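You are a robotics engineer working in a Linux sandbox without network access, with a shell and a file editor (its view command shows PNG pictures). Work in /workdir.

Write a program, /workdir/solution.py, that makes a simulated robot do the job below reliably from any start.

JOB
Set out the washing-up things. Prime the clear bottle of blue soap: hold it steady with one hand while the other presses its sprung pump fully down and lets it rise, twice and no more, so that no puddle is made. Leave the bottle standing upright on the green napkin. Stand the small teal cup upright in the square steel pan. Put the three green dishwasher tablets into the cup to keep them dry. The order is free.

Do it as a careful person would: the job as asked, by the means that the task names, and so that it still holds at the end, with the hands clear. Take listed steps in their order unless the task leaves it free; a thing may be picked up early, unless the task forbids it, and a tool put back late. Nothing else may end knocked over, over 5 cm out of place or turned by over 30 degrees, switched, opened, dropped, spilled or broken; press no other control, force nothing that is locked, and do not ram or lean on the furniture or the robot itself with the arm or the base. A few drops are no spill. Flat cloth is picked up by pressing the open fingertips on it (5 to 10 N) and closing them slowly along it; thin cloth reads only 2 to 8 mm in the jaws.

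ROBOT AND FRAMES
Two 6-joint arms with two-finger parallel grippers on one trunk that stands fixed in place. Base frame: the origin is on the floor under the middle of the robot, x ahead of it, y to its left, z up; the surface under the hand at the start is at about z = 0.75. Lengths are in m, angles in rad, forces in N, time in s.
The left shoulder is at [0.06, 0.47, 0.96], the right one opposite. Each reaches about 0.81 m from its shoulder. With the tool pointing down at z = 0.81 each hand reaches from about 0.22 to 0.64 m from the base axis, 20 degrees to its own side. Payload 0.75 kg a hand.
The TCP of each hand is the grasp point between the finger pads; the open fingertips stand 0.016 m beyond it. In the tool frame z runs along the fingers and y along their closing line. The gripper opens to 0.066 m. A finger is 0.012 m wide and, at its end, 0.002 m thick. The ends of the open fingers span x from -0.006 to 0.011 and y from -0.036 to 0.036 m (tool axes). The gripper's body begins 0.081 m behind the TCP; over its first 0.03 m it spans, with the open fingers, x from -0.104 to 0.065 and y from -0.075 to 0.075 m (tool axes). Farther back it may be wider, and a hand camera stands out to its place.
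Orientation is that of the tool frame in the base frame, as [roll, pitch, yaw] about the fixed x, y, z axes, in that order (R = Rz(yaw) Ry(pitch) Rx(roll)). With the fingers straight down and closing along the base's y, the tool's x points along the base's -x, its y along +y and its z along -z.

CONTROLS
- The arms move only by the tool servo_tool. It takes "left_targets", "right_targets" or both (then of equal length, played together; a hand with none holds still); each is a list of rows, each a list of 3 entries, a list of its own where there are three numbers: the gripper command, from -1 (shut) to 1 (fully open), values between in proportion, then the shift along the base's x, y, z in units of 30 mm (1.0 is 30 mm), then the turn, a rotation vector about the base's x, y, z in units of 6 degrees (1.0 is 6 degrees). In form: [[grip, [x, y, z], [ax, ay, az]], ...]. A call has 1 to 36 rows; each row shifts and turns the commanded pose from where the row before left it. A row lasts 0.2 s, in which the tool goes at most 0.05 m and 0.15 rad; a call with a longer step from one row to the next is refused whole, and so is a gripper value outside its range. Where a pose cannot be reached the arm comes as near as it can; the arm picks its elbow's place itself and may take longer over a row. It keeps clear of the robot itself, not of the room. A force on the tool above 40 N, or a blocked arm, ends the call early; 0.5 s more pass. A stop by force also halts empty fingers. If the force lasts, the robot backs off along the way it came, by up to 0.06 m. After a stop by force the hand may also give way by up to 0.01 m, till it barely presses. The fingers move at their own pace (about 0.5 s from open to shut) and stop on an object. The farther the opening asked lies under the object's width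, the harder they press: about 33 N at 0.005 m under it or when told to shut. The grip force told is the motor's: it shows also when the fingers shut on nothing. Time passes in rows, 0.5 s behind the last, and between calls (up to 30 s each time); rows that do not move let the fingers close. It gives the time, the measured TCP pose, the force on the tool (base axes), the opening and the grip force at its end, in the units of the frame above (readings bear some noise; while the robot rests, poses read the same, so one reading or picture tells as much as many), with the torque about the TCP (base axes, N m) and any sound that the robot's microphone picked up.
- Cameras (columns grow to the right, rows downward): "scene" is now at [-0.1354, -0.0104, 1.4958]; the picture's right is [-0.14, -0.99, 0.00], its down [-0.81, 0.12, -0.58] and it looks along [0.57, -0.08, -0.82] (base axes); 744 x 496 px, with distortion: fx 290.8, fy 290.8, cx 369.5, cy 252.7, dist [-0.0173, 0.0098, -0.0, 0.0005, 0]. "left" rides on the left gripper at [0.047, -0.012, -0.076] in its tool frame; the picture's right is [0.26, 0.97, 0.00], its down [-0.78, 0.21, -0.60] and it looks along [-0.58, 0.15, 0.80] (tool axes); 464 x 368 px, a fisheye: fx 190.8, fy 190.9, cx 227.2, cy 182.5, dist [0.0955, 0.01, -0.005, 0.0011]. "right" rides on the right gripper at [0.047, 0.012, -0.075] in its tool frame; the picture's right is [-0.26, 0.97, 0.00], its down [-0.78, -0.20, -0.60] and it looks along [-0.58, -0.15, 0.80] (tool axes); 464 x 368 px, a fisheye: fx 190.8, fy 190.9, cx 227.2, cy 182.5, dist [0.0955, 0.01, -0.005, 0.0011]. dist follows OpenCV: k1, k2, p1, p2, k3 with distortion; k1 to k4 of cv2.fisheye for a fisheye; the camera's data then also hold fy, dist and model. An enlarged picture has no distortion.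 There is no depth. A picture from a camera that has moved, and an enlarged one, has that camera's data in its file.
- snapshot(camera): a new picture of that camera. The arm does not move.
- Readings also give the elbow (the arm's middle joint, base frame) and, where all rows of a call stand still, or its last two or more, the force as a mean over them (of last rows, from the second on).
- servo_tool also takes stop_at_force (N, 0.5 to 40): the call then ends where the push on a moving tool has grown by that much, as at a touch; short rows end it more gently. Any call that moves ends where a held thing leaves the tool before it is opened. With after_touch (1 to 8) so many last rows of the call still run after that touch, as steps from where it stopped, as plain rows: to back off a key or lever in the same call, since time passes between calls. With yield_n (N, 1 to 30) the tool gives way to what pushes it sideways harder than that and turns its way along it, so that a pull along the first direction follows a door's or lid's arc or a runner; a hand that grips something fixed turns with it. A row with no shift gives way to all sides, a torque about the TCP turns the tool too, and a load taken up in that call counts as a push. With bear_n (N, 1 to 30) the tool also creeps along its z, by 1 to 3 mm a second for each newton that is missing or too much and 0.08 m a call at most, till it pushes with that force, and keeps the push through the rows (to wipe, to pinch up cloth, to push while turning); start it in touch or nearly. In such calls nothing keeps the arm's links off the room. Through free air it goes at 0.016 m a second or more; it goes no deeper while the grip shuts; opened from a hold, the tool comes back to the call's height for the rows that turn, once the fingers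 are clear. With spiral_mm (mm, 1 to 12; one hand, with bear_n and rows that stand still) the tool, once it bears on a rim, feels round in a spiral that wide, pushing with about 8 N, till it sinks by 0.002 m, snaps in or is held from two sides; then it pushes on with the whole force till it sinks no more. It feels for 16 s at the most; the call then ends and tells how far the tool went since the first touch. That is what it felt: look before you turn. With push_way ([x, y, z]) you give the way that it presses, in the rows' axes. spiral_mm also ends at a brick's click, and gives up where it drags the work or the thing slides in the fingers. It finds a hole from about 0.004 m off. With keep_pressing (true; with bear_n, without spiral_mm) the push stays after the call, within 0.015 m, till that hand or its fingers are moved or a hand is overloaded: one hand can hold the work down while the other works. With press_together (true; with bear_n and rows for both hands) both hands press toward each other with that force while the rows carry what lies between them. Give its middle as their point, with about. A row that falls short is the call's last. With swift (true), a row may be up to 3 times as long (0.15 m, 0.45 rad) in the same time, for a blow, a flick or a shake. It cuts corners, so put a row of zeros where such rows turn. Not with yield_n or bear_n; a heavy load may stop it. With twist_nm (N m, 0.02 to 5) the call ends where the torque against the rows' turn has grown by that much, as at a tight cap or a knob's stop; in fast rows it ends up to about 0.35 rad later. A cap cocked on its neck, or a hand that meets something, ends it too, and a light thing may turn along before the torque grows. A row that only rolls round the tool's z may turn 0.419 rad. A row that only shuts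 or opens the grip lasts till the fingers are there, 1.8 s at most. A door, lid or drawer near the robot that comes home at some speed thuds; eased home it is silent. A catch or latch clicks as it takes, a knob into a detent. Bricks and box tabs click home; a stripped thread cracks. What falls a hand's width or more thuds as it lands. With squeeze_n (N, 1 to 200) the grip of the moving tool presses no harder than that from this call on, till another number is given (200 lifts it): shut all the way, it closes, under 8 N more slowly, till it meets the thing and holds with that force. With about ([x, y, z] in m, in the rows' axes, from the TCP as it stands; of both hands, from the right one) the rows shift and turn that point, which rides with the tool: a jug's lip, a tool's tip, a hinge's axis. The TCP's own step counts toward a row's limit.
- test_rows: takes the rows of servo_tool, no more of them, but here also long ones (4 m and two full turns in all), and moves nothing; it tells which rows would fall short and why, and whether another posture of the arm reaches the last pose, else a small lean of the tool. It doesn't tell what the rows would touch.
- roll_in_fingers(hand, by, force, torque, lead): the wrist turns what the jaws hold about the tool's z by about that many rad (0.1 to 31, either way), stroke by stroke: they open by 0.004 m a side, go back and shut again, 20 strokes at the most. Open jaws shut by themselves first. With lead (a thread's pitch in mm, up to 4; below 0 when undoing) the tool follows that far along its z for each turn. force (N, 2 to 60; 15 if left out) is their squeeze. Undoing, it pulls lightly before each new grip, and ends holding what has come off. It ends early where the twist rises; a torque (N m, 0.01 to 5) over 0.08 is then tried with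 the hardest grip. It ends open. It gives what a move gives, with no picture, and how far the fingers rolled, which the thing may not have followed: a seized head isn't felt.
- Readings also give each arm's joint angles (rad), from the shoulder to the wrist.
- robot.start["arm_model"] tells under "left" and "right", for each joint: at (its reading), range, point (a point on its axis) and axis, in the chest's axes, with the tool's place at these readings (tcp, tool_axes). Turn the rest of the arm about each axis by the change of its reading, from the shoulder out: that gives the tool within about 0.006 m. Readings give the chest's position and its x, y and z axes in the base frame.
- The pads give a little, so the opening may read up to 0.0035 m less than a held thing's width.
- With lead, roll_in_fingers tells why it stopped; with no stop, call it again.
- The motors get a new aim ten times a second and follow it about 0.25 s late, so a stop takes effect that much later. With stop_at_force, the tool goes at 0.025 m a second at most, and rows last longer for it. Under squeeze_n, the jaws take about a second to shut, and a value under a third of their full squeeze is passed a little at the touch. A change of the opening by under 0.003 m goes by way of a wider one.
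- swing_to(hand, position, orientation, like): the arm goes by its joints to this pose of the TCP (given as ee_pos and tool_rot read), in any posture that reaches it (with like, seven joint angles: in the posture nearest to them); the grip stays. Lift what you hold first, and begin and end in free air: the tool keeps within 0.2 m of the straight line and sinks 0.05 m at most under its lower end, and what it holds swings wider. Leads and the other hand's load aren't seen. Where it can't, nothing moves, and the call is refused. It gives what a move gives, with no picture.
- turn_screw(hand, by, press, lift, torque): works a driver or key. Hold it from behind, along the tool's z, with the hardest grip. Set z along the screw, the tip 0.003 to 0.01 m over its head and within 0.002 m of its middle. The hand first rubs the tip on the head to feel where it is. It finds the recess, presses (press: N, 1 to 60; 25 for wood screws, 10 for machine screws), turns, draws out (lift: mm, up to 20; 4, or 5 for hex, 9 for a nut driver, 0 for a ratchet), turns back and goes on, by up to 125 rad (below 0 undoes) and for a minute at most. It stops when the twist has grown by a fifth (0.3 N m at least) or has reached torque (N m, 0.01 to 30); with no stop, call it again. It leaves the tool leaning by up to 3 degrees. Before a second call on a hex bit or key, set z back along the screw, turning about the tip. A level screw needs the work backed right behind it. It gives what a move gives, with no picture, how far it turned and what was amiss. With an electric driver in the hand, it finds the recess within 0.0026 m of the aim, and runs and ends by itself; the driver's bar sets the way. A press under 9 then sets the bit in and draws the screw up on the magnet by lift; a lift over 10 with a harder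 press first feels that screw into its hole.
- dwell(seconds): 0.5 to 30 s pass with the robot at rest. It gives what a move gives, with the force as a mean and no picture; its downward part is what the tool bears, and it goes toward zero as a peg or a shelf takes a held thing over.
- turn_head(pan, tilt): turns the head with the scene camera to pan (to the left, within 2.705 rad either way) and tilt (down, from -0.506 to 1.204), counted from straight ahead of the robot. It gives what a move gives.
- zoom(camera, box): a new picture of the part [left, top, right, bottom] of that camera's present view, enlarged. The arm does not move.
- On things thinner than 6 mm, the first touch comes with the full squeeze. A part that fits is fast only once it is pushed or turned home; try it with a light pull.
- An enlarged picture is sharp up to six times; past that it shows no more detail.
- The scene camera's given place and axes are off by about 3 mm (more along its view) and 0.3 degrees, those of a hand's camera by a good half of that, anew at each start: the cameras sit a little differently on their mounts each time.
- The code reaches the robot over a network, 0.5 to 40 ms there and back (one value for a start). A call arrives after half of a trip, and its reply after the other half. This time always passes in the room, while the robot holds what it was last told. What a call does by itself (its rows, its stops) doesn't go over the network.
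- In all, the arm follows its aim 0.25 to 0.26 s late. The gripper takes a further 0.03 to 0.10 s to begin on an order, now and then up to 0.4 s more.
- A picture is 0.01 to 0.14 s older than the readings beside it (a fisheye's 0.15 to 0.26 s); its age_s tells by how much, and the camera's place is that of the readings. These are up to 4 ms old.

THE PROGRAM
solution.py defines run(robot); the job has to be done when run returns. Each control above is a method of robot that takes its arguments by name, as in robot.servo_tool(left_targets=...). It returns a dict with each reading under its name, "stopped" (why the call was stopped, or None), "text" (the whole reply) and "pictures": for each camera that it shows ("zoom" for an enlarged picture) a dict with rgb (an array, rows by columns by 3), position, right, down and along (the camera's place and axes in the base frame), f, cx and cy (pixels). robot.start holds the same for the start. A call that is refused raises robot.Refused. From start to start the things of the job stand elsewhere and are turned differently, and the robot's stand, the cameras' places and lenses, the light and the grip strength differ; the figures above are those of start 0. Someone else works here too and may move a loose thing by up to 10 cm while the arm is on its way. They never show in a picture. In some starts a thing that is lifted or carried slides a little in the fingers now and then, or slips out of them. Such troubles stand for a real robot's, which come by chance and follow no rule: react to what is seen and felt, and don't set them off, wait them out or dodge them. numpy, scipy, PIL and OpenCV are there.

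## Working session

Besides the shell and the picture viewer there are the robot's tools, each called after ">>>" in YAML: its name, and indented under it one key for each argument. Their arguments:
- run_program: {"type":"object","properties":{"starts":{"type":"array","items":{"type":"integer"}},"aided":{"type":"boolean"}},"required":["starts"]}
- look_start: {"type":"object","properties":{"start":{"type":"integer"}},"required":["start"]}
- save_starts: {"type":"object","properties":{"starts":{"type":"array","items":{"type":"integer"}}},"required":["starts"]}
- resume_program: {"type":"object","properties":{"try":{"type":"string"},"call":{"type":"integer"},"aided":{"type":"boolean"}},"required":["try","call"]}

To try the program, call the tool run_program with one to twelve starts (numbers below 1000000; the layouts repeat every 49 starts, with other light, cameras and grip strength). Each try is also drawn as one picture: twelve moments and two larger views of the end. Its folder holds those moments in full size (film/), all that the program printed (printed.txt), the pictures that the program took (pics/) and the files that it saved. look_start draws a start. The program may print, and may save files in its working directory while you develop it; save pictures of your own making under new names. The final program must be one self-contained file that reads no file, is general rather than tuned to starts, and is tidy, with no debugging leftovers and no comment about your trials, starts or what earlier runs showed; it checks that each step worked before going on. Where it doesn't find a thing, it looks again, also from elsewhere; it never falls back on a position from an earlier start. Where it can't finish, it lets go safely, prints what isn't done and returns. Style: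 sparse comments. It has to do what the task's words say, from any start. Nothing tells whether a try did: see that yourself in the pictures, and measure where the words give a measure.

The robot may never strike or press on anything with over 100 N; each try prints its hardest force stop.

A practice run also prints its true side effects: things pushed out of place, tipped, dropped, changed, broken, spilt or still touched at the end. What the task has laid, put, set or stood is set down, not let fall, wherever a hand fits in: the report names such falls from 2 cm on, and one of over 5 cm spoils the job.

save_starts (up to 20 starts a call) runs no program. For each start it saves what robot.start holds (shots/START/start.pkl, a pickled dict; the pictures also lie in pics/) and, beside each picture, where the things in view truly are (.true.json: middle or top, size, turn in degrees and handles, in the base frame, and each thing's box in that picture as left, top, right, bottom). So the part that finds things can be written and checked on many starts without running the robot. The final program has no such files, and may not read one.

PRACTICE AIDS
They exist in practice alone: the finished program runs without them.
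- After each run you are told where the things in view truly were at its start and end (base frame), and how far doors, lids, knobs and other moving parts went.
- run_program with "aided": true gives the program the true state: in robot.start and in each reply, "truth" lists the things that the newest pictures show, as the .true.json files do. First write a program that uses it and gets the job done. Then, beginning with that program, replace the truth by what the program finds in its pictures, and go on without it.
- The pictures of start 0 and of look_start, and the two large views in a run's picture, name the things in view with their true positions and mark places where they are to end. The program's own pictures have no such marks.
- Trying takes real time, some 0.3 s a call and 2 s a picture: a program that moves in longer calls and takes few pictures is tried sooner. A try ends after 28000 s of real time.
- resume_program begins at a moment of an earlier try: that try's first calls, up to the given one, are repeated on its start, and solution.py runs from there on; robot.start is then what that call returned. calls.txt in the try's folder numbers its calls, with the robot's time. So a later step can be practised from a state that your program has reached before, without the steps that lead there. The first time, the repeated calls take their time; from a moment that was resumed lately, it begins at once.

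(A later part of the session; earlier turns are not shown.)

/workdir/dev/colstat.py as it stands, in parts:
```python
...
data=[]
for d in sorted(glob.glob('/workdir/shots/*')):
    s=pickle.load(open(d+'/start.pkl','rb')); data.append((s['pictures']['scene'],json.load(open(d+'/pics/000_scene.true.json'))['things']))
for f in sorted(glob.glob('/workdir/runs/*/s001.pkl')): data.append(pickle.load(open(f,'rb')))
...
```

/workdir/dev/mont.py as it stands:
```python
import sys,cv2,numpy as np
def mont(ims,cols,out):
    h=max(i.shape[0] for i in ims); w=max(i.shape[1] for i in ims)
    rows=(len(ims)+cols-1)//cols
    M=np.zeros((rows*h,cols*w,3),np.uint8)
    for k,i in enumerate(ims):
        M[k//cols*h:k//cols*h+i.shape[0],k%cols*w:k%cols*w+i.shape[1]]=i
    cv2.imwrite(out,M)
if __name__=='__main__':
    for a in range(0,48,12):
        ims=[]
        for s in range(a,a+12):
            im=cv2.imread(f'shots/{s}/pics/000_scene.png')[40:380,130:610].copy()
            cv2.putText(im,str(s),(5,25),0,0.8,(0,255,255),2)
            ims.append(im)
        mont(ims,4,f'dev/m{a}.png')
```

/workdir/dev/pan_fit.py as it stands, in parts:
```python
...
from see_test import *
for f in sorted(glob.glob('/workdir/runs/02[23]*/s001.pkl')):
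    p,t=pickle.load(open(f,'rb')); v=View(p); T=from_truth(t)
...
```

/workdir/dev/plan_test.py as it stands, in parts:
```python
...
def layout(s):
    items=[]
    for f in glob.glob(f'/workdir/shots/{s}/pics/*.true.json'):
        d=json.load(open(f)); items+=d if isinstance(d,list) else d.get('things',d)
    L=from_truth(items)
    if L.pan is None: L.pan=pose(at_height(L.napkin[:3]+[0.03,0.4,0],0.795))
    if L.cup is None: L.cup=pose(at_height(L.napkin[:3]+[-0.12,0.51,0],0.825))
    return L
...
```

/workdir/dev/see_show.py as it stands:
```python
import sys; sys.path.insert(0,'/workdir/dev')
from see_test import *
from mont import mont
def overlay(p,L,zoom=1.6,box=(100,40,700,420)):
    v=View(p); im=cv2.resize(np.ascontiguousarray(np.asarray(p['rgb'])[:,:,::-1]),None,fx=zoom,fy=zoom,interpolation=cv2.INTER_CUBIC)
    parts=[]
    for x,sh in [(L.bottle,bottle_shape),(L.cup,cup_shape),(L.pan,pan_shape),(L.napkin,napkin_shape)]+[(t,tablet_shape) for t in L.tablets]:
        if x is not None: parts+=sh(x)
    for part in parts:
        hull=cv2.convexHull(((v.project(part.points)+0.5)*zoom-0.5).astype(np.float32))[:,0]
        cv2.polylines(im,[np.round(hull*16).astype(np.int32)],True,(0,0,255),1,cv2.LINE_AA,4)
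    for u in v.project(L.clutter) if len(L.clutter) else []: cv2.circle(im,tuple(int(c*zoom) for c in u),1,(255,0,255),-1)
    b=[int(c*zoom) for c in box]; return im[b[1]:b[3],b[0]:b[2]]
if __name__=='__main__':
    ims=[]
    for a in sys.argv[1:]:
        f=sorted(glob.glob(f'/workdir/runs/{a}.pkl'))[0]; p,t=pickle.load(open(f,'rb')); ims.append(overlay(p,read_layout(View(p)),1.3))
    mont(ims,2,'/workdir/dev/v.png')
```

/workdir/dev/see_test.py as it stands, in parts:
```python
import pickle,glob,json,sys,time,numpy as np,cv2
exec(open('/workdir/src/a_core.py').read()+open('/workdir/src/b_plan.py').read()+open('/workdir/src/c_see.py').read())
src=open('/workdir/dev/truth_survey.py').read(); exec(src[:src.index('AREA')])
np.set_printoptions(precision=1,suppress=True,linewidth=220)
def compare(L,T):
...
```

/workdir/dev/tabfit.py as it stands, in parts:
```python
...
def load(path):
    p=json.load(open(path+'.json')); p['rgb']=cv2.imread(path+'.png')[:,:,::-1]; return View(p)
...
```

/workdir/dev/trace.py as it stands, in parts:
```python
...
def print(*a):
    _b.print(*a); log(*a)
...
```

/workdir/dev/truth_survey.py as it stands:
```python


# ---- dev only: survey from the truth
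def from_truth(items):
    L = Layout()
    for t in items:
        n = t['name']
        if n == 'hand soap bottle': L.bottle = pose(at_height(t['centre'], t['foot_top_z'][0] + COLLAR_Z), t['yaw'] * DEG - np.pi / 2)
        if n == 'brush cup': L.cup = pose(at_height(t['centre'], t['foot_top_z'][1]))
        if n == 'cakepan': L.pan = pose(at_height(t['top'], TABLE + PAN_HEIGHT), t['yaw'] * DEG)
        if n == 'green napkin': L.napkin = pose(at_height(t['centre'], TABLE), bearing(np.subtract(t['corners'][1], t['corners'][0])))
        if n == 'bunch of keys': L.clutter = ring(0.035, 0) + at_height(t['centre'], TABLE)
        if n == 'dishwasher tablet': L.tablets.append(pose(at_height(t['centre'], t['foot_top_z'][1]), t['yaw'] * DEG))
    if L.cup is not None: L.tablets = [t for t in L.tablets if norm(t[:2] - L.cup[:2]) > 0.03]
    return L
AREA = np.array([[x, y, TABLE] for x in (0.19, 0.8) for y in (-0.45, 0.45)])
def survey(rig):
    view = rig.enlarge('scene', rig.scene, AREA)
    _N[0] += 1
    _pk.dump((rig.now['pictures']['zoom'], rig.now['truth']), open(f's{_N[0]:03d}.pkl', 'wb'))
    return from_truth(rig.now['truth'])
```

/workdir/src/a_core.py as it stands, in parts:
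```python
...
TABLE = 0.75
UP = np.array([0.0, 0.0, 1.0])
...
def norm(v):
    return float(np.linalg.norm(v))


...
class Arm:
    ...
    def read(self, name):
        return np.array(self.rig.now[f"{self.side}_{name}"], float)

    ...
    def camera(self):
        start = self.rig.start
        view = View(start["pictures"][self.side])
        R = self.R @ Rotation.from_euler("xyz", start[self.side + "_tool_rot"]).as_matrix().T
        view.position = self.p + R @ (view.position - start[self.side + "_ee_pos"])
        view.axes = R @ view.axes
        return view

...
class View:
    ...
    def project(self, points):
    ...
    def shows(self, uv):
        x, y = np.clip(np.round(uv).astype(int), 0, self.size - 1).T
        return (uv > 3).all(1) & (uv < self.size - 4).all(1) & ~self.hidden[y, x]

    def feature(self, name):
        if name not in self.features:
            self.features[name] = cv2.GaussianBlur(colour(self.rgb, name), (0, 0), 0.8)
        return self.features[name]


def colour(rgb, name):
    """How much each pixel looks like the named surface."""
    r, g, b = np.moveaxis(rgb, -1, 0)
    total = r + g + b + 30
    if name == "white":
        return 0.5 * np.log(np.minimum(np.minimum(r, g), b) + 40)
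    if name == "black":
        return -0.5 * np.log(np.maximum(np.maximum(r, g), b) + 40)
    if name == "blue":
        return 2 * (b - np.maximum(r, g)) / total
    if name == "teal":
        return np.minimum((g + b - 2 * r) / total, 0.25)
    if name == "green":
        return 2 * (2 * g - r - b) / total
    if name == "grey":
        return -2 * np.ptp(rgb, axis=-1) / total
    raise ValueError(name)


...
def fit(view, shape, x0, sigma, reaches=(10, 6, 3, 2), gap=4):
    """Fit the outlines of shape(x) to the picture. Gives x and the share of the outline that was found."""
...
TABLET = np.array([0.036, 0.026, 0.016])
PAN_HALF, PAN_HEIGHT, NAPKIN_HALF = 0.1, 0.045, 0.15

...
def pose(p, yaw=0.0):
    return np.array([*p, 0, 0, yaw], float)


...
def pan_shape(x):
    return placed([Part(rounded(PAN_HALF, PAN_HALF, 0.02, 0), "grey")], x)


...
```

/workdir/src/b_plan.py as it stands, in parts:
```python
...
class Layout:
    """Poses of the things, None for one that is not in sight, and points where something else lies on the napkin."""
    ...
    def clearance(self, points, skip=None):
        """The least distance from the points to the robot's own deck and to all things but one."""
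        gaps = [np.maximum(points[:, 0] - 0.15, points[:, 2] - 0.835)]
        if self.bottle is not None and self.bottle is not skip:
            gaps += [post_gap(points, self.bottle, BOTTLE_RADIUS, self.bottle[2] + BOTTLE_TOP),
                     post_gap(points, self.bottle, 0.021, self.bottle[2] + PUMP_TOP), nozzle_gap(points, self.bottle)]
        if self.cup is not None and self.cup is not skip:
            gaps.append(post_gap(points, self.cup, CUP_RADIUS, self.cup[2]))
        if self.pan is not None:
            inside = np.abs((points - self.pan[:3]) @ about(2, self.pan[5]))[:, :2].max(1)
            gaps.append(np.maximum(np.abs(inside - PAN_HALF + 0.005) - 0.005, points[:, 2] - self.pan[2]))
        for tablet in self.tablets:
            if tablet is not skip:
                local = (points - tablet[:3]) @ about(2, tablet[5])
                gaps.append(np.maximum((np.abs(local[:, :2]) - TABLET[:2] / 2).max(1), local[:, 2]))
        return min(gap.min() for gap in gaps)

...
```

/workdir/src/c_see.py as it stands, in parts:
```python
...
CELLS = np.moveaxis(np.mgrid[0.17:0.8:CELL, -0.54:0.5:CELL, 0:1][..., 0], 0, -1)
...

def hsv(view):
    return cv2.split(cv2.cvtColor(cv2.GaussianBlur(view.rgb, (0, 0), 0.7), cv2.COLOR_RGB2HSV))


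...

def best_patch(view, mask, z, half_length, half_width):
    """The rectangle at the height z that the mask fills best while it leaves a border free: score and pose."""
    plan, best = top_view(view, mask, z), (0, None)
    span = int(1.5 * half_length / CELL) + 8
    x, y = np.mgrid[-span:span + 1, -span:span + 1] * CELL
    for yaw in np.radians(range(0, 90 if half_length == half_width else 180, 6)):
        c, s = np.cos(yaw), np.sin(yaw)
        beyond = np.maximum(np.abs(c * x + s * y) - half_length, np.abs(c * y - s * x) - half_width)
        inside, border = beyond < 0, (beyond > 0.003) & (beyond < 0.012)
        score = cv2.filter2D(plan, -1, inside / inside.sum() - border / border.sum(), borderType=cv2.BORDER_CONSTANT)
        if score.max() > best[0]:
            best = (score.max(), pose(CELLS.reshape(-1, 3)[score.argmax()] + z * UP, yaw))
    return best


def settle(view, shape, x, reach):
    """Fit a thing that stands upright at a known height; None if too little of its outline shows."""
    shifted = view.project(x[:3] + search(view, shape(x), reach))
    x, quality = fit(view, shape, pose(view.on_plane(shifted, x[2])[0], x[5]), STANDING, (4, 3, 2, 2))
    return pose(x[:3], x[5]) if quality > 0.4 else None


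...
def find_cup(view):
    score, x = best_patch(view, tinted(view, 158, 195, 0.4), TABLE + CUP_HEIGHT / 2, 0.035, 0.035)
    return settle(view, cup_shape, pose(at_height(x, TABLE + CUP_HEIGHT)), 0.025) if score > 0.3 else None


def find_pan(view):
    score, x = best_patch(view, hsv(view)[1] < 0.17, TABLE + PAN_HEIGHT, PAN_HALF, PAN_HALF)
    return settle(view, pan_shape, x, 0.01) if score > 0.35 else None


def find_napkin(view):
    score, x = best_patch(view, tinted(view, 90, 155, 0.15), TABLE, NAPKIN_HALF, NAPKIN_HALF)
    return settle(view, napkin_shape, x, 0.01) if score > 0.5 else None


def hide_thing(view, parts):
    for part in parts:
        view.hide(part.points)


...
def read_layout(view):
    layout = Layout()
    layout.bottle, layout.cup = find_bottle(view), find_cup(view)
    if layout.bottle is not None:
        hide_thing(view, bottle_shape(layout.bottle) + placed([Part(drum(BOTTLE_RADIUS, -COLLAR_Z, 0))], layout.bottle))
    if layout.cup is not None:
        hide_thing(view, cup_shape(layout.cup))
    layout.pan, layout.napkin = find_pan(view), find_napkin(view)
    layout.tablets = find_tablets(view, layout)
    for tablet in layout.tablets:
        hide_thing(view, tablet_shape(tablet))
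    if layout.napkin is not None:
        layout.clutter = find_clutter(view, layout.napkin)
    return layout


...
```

```bash
cd /workdir && python - <<'EOF'
s=open('src/a_core.py').read()
s=s.replace('''    if name == "grey":
        return -2 * np.ptp(rgb, axis=-1) / total
''','')
s=s.replace('0.02, 0), "grey")','0.02, 0), "white")').replace("PAN_HALF, PAN_HEIGHT, NAPKIN_HALF = 0.1, 0.045, 0.15","PAN_HALF, PAN_HEIGHT, NAPKIN_HALF = 0.105, 0.045, 0.15")
open('src/a_core.py','w').write(s)
s=open('src/b_plan.py').read()
s=s.replace("np.abs(inside - PAN_HALF + 0.005) - 0.005","np.abs(inside - PAN_HALF + 0.008) - 0.008")
open('src/b_plan.py','w').write(s)
s=open('src/c_see.py').read()
s=s.replace('''

def hsv(view):''','''WOOD = np.array([1.25, 1, 0.88], np.float32)


def balance(view):
    """Take out the colour cast, going by the wood of the table."""
    uv = view.project(CELLS[::8, ::8].reshape(-1, 3) + TABLE * UP)
    x, y = uv[view.shows(uv)].astype(int).T
    colours = view.rgb[y, x]
    redness = colours[:, 0] / (colours.sum(1) + 30)
    wood = np.median(colours[redness > np.median(redness)], 0)
    view.rgb *= WOOD * wood[1] / wood


def hsv(view):''')
s=s.replace("STANDING, (4, 3, 2, 2))","STANDING, (6, 4, 3, 2))")
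s=s.replace('''    layout = Layout()
    layout.bottle, layout.cup''','''    layout = Layout()
    balance(view)
    check_distance(view)
    layout.bottle, layout.cup''')
s=s.replace('''def hide_thing(''','''def check_distance(view):
    """The napkin's size in the picture tells whether the camera is as far from the table as given."""
    napkin = find_napkin(view)
    if napkin is not None:
        seen, quality = fit(view, napkin_shape, napkin, [0.03, 0.03, 0.02, 1e-4, 1e-4, 0.1])
        if quality > 0.8:
            view.position = view.position + view.axes[:, 2] * (TABLE - seen[2]) / view.axes[2, 2]


def hide_thing(''')
s=s.replace("90, 155,","85, 160,").replace("158, 195, 0.4","155, 200, 0.4")
open('src/c_see.py','w').write(s)
EOF
python dev/see_test.py 023 022 | cut -c1-150
```

```text
023_200/s001 bot  0.5  2.1    0 | cup  4.7  6.2 | pan  2.3  3.1   -0 | nap -0.2  2.0   -0 | tab 3of3 2/-2 3/0 4/1 | clut 89 far 0 1.5s
023_201/s001 bot  5.3 -0.2    0 | cup  6.7 -1.4 | pan  6.2 -0.7    0 | nap  9.4  0.5    0 | tab 3of3 8/1 6/1 5/2 | clut 88 far 0 1.5s
023_202/s001 bot  1.6  0.8   -1 | cup  4.1  1.8 | pan NONE | nap  2.1  0.0   -0 | tab 2of3 1/-3 2/1 | clut 92 far 0 1.7s
023_203/s001 bot -2.5 -0.2    2 | cup  1.2  3.1 | pan -1.5  0.3   -0 | nap -1.6 -0.8   -0 | tab 3of3 3/1 3/2 3/-6 | clut 94 far 0 1.5s
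023_204/s001 bot -2.9 -1.5    0 | cup -1.2 -2.3 | pan -2.0 -2.7    0 | nap -0.3 -1.9    0 | tab 3of3 6/2 4/2 4/3 | clut 93 far 0 1.5s
023_205/s001 bot -2.0  1.5    1 | cup  1.0  3.1 | pan -1.1  1.2    0 | nap -0.6  0.9    0 | tab 3of3 2/-1 2/2 3/4 | clut 92 far 0 1.5s
023_206/s001 bot -0.5  6.3    0 | cup  3.2 10.8 | pan NONE | nap  0.9  7.0   -0 | tab 3of3 6/2 7/-1 8/-8 | clut 89 far 0 1.6s
023_207/s001 bot  3.1  7.5   -1 | cup  3.4  8.1 | pan  3.0  7.5    0 | nap  5.3  7.1    0 | tab 3of3 5/2 7/0 5/1 | clut 85 far 0 1.6s
023_208/s001 bot -2.3  4.3    0 | cup -0.8  6.7 | pan -52.2 -17.4    0 | nap -0.9  3.9    0 | tab 3of3 4/2 4/-2 5/0 | clut 93 far 0 1.6s
023_209/s001 bot -2.8  7.5   -2 | cup  2.0 12.9 | pan -49.3 -12.5   -0 | nap -2.7  8.4    0 | tab 3of3 9/-3 9/4 9/-5 | clut 96 far 0 1.5s
023_210/s001 bot -0.3  5.0    1 | cup  1.5  7.2 | pan NONE | nap  2.5  5.1    1 | tab 3of3 3/2 4/0 4/0 | clut 90 far 0 1.5s
023_211/s001 bot  1.5  4.2    1 | cup  6.0  8.3 | pan  3.4  5.1   -0 | nap  0.4  4.6   -0 | tab 3of3 5/-2 6/-4 6/-9 | clut 90 far 0 1.7s
022_0/s001 bot  0.4 -1.9   -1 | cup  3.9  0.9 | pan  1.8 -1.4   -0 | nap  1.1 -1.9   -0 | tab 3of3 2/5 3/3 1/3 | clut 95 far 0 1.7s
022_0/s006 bot  0.1 -1.3    1 | cup  2.6  0.1 | pan  1.7 -1.6   -0 | nap  0.9 -1.8   -0 | tab 3of3 2/5 3/3 1/3 | clut 13 far 0 1.6s
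022_0/s014 bot  0.4 -1.1    1 | cup  4.1  1.0 | pan  1.8 -1.5   -0 | nap  2.0 -1.8    0 | tab 3of3 2/5 3/3 1/3 | clut 13 far 0 1.7s
022_101/s001 bot -3.0 -0.7    0 | cup  0.2  0.8 | pan -2.1 -1.2   -0 | nap -3.4 -1.3   -0 | tab 2of3 3/-1 4/1 | clut 90 far 0 1.8s
022_101/s006 bot -3.3 -0.5    1 | cup  0.0  0.7 | pan -2.0 -1.3   -0 | nap -3.6 -1.4   -0 | tab 3of3 3/-1 4/0 4/1 | clut 53 far 0 1.6s
022_101/s015 bot -3.5 -1.0    1 | cup  0.1  1.3 | pan -2.0 -1.2   -0 | nap -2.8 -1.7   -0 | tab 3of3 4/0 3/-1 4/1 | clut 45 far 0 1.6s
022_102/s001 bot -0.7 -1.5    0 | cup  3.0  0.3 | pan  1.0 -2.0   -0 | nap -0.6 -2.2   -0 | tab 3of3 2/-2 1/-1 0/1 | clut 94 far 0 1.6s
022_102/s006 bot -0.5 -1.8    0 | cup  3.2  0.5 | pan  1.1 -1.9   -0 | nap -0.5 -2.5   -0 | tab 3of3 2/-2 0/1 1/-1 | clut 89 far 0 1.6s
022_102/s015 bot -0.8 -1.0    0 | cup  3.1  0.5 | pan  1.1 -1.8   -0 | nap -0.5 -2.5   -0 | tab 3of3 1/-1 2/-2 0/1 | clut 92 far 0 1.6s
022_103/s001 bot  1.3  0.3    0 | cup  4.2  2.6 | pan  2.6  0.3   -0 | nap  1.4 -0.3   -0 | tab 3of3 2/1 1/1 1/2 | clut 94 far 0 1.6s
022_103/s006 bot  1.0  0.7   -1 | cup  4.2  2.4 | pan  2.6  0.3   -0 | nap  1.4 -0.4   -0 | tab 3of3 1/2 2/1 1/1 | clut 93 far 0 1.6s
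022_103/s014 bot  1.3  0.5   -1 | cup  4.7  1.8 | pan  2.6  0.3   -0 | nap  1.4 -0.4   -0 | tab 3of3 1/2 2/1 1/1 | clut 93 far 0 1.6s
```

```bash
cd /workdir && python - <<'EOF'
s=open('src/c_see.py').read()
s=s.replace('''def best_patch(view, mask, z, half_length, half_width):
    """The rectangle at the height z that the mask fills best while it leaves a border free: score and pose."""''','''def best_patch(view, mask, z, half_length, half_width, rim=1):
    """Score and pose of the rectangle at the height z, or of its rim, that the mask fills best and no farther."""''')
s=s.replace("inside, border = beyond < 0, (beyond","inside, border = (beyond < 0) & (beyond > -rim), (beyond")
s=s.replace("else 180, 6))","else 180, 4))")
s=s.replace('''    score, x = best_patch(view, hsv(view)[1] < 0.17, TABLE + PAN_HEIGHT, PAN_HALF, PAN_HALF)
    return settle(view, pan_shape, x, 0.01) if score > 0.35 else None''','''    white = view.feature("white")
    shiny = white > cv2.GaussianBlur(white, (0, 0), 8) + 0.05
    score, x = best_patch(view, shiny, TABLE + PAN_HEIGHT, PAN_HALF, PAN_HALF, rim=0.007)
    return settle(view, pan_shape, x, 0.01) if score > 0.3 else None''')
open('src/c_see.py','w').write(s)
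EOF
cat > dev/see_all.py <<'EOF'
import sys; sys.path.insert(0,'/workdir/dev')
import see_test
from see_test import *
# low-resolution start pictures, resampled to look like a survey picture: a check of thresholds over many lights
def fake(pic):
    v=View(pic); f=v.f[0]*2.2; c=v.project(np.array([0.45,0,0.75]))[0]; 
    a=np.array([0.45,0,0.75])-v.position; a/=norm(a); r=np.cross(v.axes[:,1],a); r/=norm(r); d=np.cross(a,r)
    X,Y=np.meshgrid(np.arange(744)-372,np.arange(500)-250); P=v.position+a+X.ravel()[:,None]/f*r+Y.ravel()[:,None]/f*d
    uv=v.project(P).reshape(500,744,2).astype(np.float32)
    return dict(rgb=cv2.remap(np.asarray(pic['rgb']),uv,None,cv2.INTER_CUBIC),position=v.position,right=r,down=d,along=a,f=f,cx=372,cy=250)
bp=see_test.best_patch; SC=[]
def spy(*a,**k):
    r=bp(*a,**k); SC.append(round(float(r[0]),2)); return r
see_test.best_patch=spy
data=[(f[22:27],*pickle.load(open(f,'rb'))) for f in sorted(glob.glob('/workdir/runs/02[23]*/s001.pkl'))]
if len(sys.argv)>1:
    data=[(d[15:],fake(pickle.load(open(d+'/start.pkl','rb'))['pictures']['scene']),json.load(open(d+'/pics/000_scene.true.json'))['things']) for d in sorted(glob.glob('/workdir/shots/*'))]
import re
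allsc=[]
for n,p,t in data:
    SC.clear(); s=compare(read_layout(View(p)),from_truth(t)); allsc.append(SC[:8])
    nums=[abs(float(x)) for x in re.findall(r'-?\d+\.?\d*',s[:s.index('tab')])]
    if 'NONE' in s or 'FALSE' in s or max(nums)>13 or '3of3' not in s: print(n,s,SC)
print(np.round(np.percentile(np.array([a for a in allsc if len(a)==8]),[0,10,50,100],axis=0)*100))
EOF
python dev/see_all.py; python dev/see_all.py low | cut -c1-200
```

```text
t101/ bot -3.0 -0.7    0 | cup -0.4  0.8 | pan -2.1 -1.2   -0 | nap -3.4 -1.3   -0 | tab 2of3 3/1 4/1 | clut 90 far 0 [0.98, 0.75, 0.67, 0.73, 0.98, 0.97, 0.96, 0.0, 0.43]
t202/ bot  1.6  0.8   -1 | cup  4.1  1.8 | pan  2.8  0.2   -0 | nap  2.1  0.0   -0 | tab 2of3 1/-3 2/-1 | clut 92 far 0 [0.97, 0.74, 0.66, 0.63, 0.98, 0.95, 0.95, 0.01, 0.6]
[[93. 45. 65. 63. 94. 94. 93.  0.]
 [96. 48. 66. 74. 96. 94. 94. 47.]
 [97. 60. 66. 75. 98. 97. 96. 95.]
 [98. 75. 68. 80. 98. 99. 98. 98.]]
11 bot -4.8  5.4 -142 | cup -6.2  6.1 | pan -5.0  4.5    0 | nap -4.3  4.2    0 | tab 3of3 8/-2 9/0 6/-1 | clut 129 far 32 [0.95, 0.65, 0.65, 0.82, 0.97, 0.98, 0.96, 0.94]
13 bot -2.4  3.3  121 | cup -0.2  8.1 | pan -2.3  4.5    0 | nap -0.7  2.9    0 | tab 3of3 5/-2 4/-3 5/7 | clut 202 far 114 [0.94, 0.71, 0.65, 0.7, 0.95, 0.96, 0.95, 0.95]
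14 bot  7.4  5.5 -129 | cup  5.5  7.3 | pan  7.5  7.7    0 | nap  9.3  5.9    0 | tab 3of3 9/2 8/-4 9/2 | clut 425 far 329 [0.9, 0.46, 0.64, 0.75, 0.9, 0.96, 0.96, 0.95]
20 bot -3.3  2.2 -157 | cup -3.1  2.9 | pan -3.0  2.2   -0 | nap -0.5  1.9    0 | tab 3of3 3/-1 5/1 3/-7 | clut 136 far 44 [0.96, 0.68, 0.66, 0.72, 0.96, 0.98, 0.98, 0.93]
22 bot -4.4 -0.4  -56 | cup -1.1  3.0 | pan -4.1 -0.9   -0 | nap -5.4 -0.8   -0 | tab 3of3 7/-7 5/-1 8/2 | clut 191 far 94 [0.95, 0.51, 0.63, 0.77, 0.95, 0.97, 0.94, 0.87]
25 bot -1.3 -10.7    0 | cup  2.5 -12.3 | pan  0.8 -14.5   -0 | nap -1.0 -11.5   -1 | tab 3of3 12/-2 11/-1 11/3 | clut 98 far 10 [0.97, 0.56, 0.64, 0.66, 0.97, 0.95, 0.92, 0.9]
26 bot  4.0 -1.3  116 | cup  4.5 -1.4 | pan  5.8 -1.7   -0 | nap  5.7 -1.8   -0 | tab 3of3 5/-1 4/-2 FALSE | clut 357 far 260 [0.92, 0.62, 0.65, 0.74, 0.92, 0.94, 0.93, 0.03, 0.72]
3 bot  0.3  1.5   -1 | cup  3.3  2.6 | pan  0.5 -0.0    0 | nap  2.4  0.3    0 | tab 2of3 1/1 3/1 | clut 209 far 124 [0.94, 0.76, 0.65, 0.79, 0.94, 0.98, 0.89, 0.04, 0.64]
30 bot  9.3  5.7   -1 | cup 15.3  6.7 | pan 10.6  6.2   -1 | nap  8.9  5.7   -0 | tab 3of3 10/3 11/-1 12/-1 | clut 89 [0.97, 0.66, 0.65, 0.64, 0.98, 0.99, 0.98, 0.97]
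33 bot  5.3  1.2  -77 | cup  3.8  2.6 | pan  4.6  1.4    0 | nap  6.3  0.5   -0 | tab 3of3 3/0 4/-3 3/3 | clut 1126 [0.76, 0.53, 0.62, 0.5, 0.76, 0.95, 0.92, 0.92]
37 bot  2.4  0.5   42 | cup  0.2 -1.6 | pan  1.2 -1.8   -0 | nap  4.6 -1.0    0 | tab 3of3 1/-4 2/3 2/-1 | clut 380 [0.91, 0.62, 0.61, 0.49, 0.91, 0.98, 0.98, 0.97]
38 bot  6.4  4.1 -148 | cup  9.8  9.4 | pan  6.3  5.3   -1 | nap  6.1  3.0   -0 | tab 3of3 6/0 6/0 7/-1 | clut 275 far 179 [0.93, 0.55, 0.65, 0.75, 0.93, 0.98, 0.98, 0.95]
4 bot  1.7 -1.7  -69 | cup  2.1 -2.6 | pan  1.9 -3.7    0 | nap  3.9 -2.8   -0 | tab 3of3 3/-2 3/-2 6/3 | clut 125 far 28 [0.96, 0.47, 0.64, 0.8, 0.96, 0.97, 0.95, 0.94]
40 bot  2.5  0.4  179 | cup  3.0  0.2 | pan  4.0 -0.6   -0 | nap  2.2 -0.2   -0 | tab 3of3 2/5 4/-3 3/-1 | clut 280 far 192 [0.94, 0.72, 0.65, 0.76, 0.93, 0.99, 0.96, 0.94]
41 bot  6.1  2.4  -93 | cup  6.4  2.5 | pan  7.2  2.3   -0 | nap  7.1  2.1   -0 | tab 3of3 6/-5 7/-1 8/-2 | clut 251 far 160 [0.94, 0.51, 0.65, 0.77, 0.94, 0.98, 0.95, 0.93]
46 bot -0.4 -1.4    0 | cup  4.7 -3.4 | pan  0.5 -3.1   -0 | nap  0.4 -2.8   -0 | tab 2of3 3/8 3/-7 | clut 434 far 344 [0.91, 0.36, 0.64, 0.7, 0.9, 0.98, 0.97, 0.04, 0.63]
48 bot -3.6  5.0 -109 | cup -6.4  5.2 | pan -3.8  5.4    0 | nap -1.7  5.0    1 | tab 3of3 7/2 5/1 6/-8 | clut 303 far 209 [0.93, 0.5, 0.65, 0.74, 0.93, 0.97, 0.96, 0.96]
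50 bot  5.0  4.4  102 | cup  6.7  5.2 | pan  6.2  3.1    0 | nap  6.6  4.1   -0 | tab 3of3 8/2 6/1 7/0 | clut 94 far 14 [0.97, 0.71, 0.65, 0.75, 0.97, 0.98, 0.98, 0.95]
6 bot  0.5  2.2   -3 | cup  7.0  2.4 | pan  2.4  3.4   -0 | nap  1.8  1.0   -0 | tab 3of3 1/-1 3/-3 FALSE | clut 313 far 224 [0.92, 0.73, 0.65, 0.67, 0.93, 0.99, 0.96, 0.1, 0.73]
8 bot -1.7  7.3 -156 | cup  1.0 10.6 | pan -1.4  7.7    0 | nap  0.1  7.5    0 | tab 3of3 7/4 9/0 6/1 | clut 123 far 33 [0.96, 0.54, 0.66, 0.73, 0.96, 0.99, 0.98, 0.93]
[[76. 36. 61. 49. 76. 93. 89.  3.]
 [91. 47. 64. 64. 90. 95. 93. 86.]
 [95. 66. 65. 74. 95. 98. 96. 94.]
 [98. 77. 66. 82. 98. 99. 98. 97.]]
```

```bash
cd /workdir && cat > dev/see_low.py <<'EOF'
import sys; sys.path.insert(0,'/workdir/dev')
from see_show import *
src=open('/workdir/dev/see_all.py').read(); exec(src[src.index('def fake'):src.index('bp=')])
ims=[]
for a in sys.argv[1:]:
    p=fake(pickle.load(open(f'/workdir/shots/{a}/start.pkl','rb'))['pictures']['scene']); ims.append(overlay(p,read_layout(View(p)),1.3,(170,70,560,330)))
mont(ims,3,'/workdir/dev/v.png')
EOF
python dev/see_low.py 11 13 14 20 26 6
```

```text
(no output)
```

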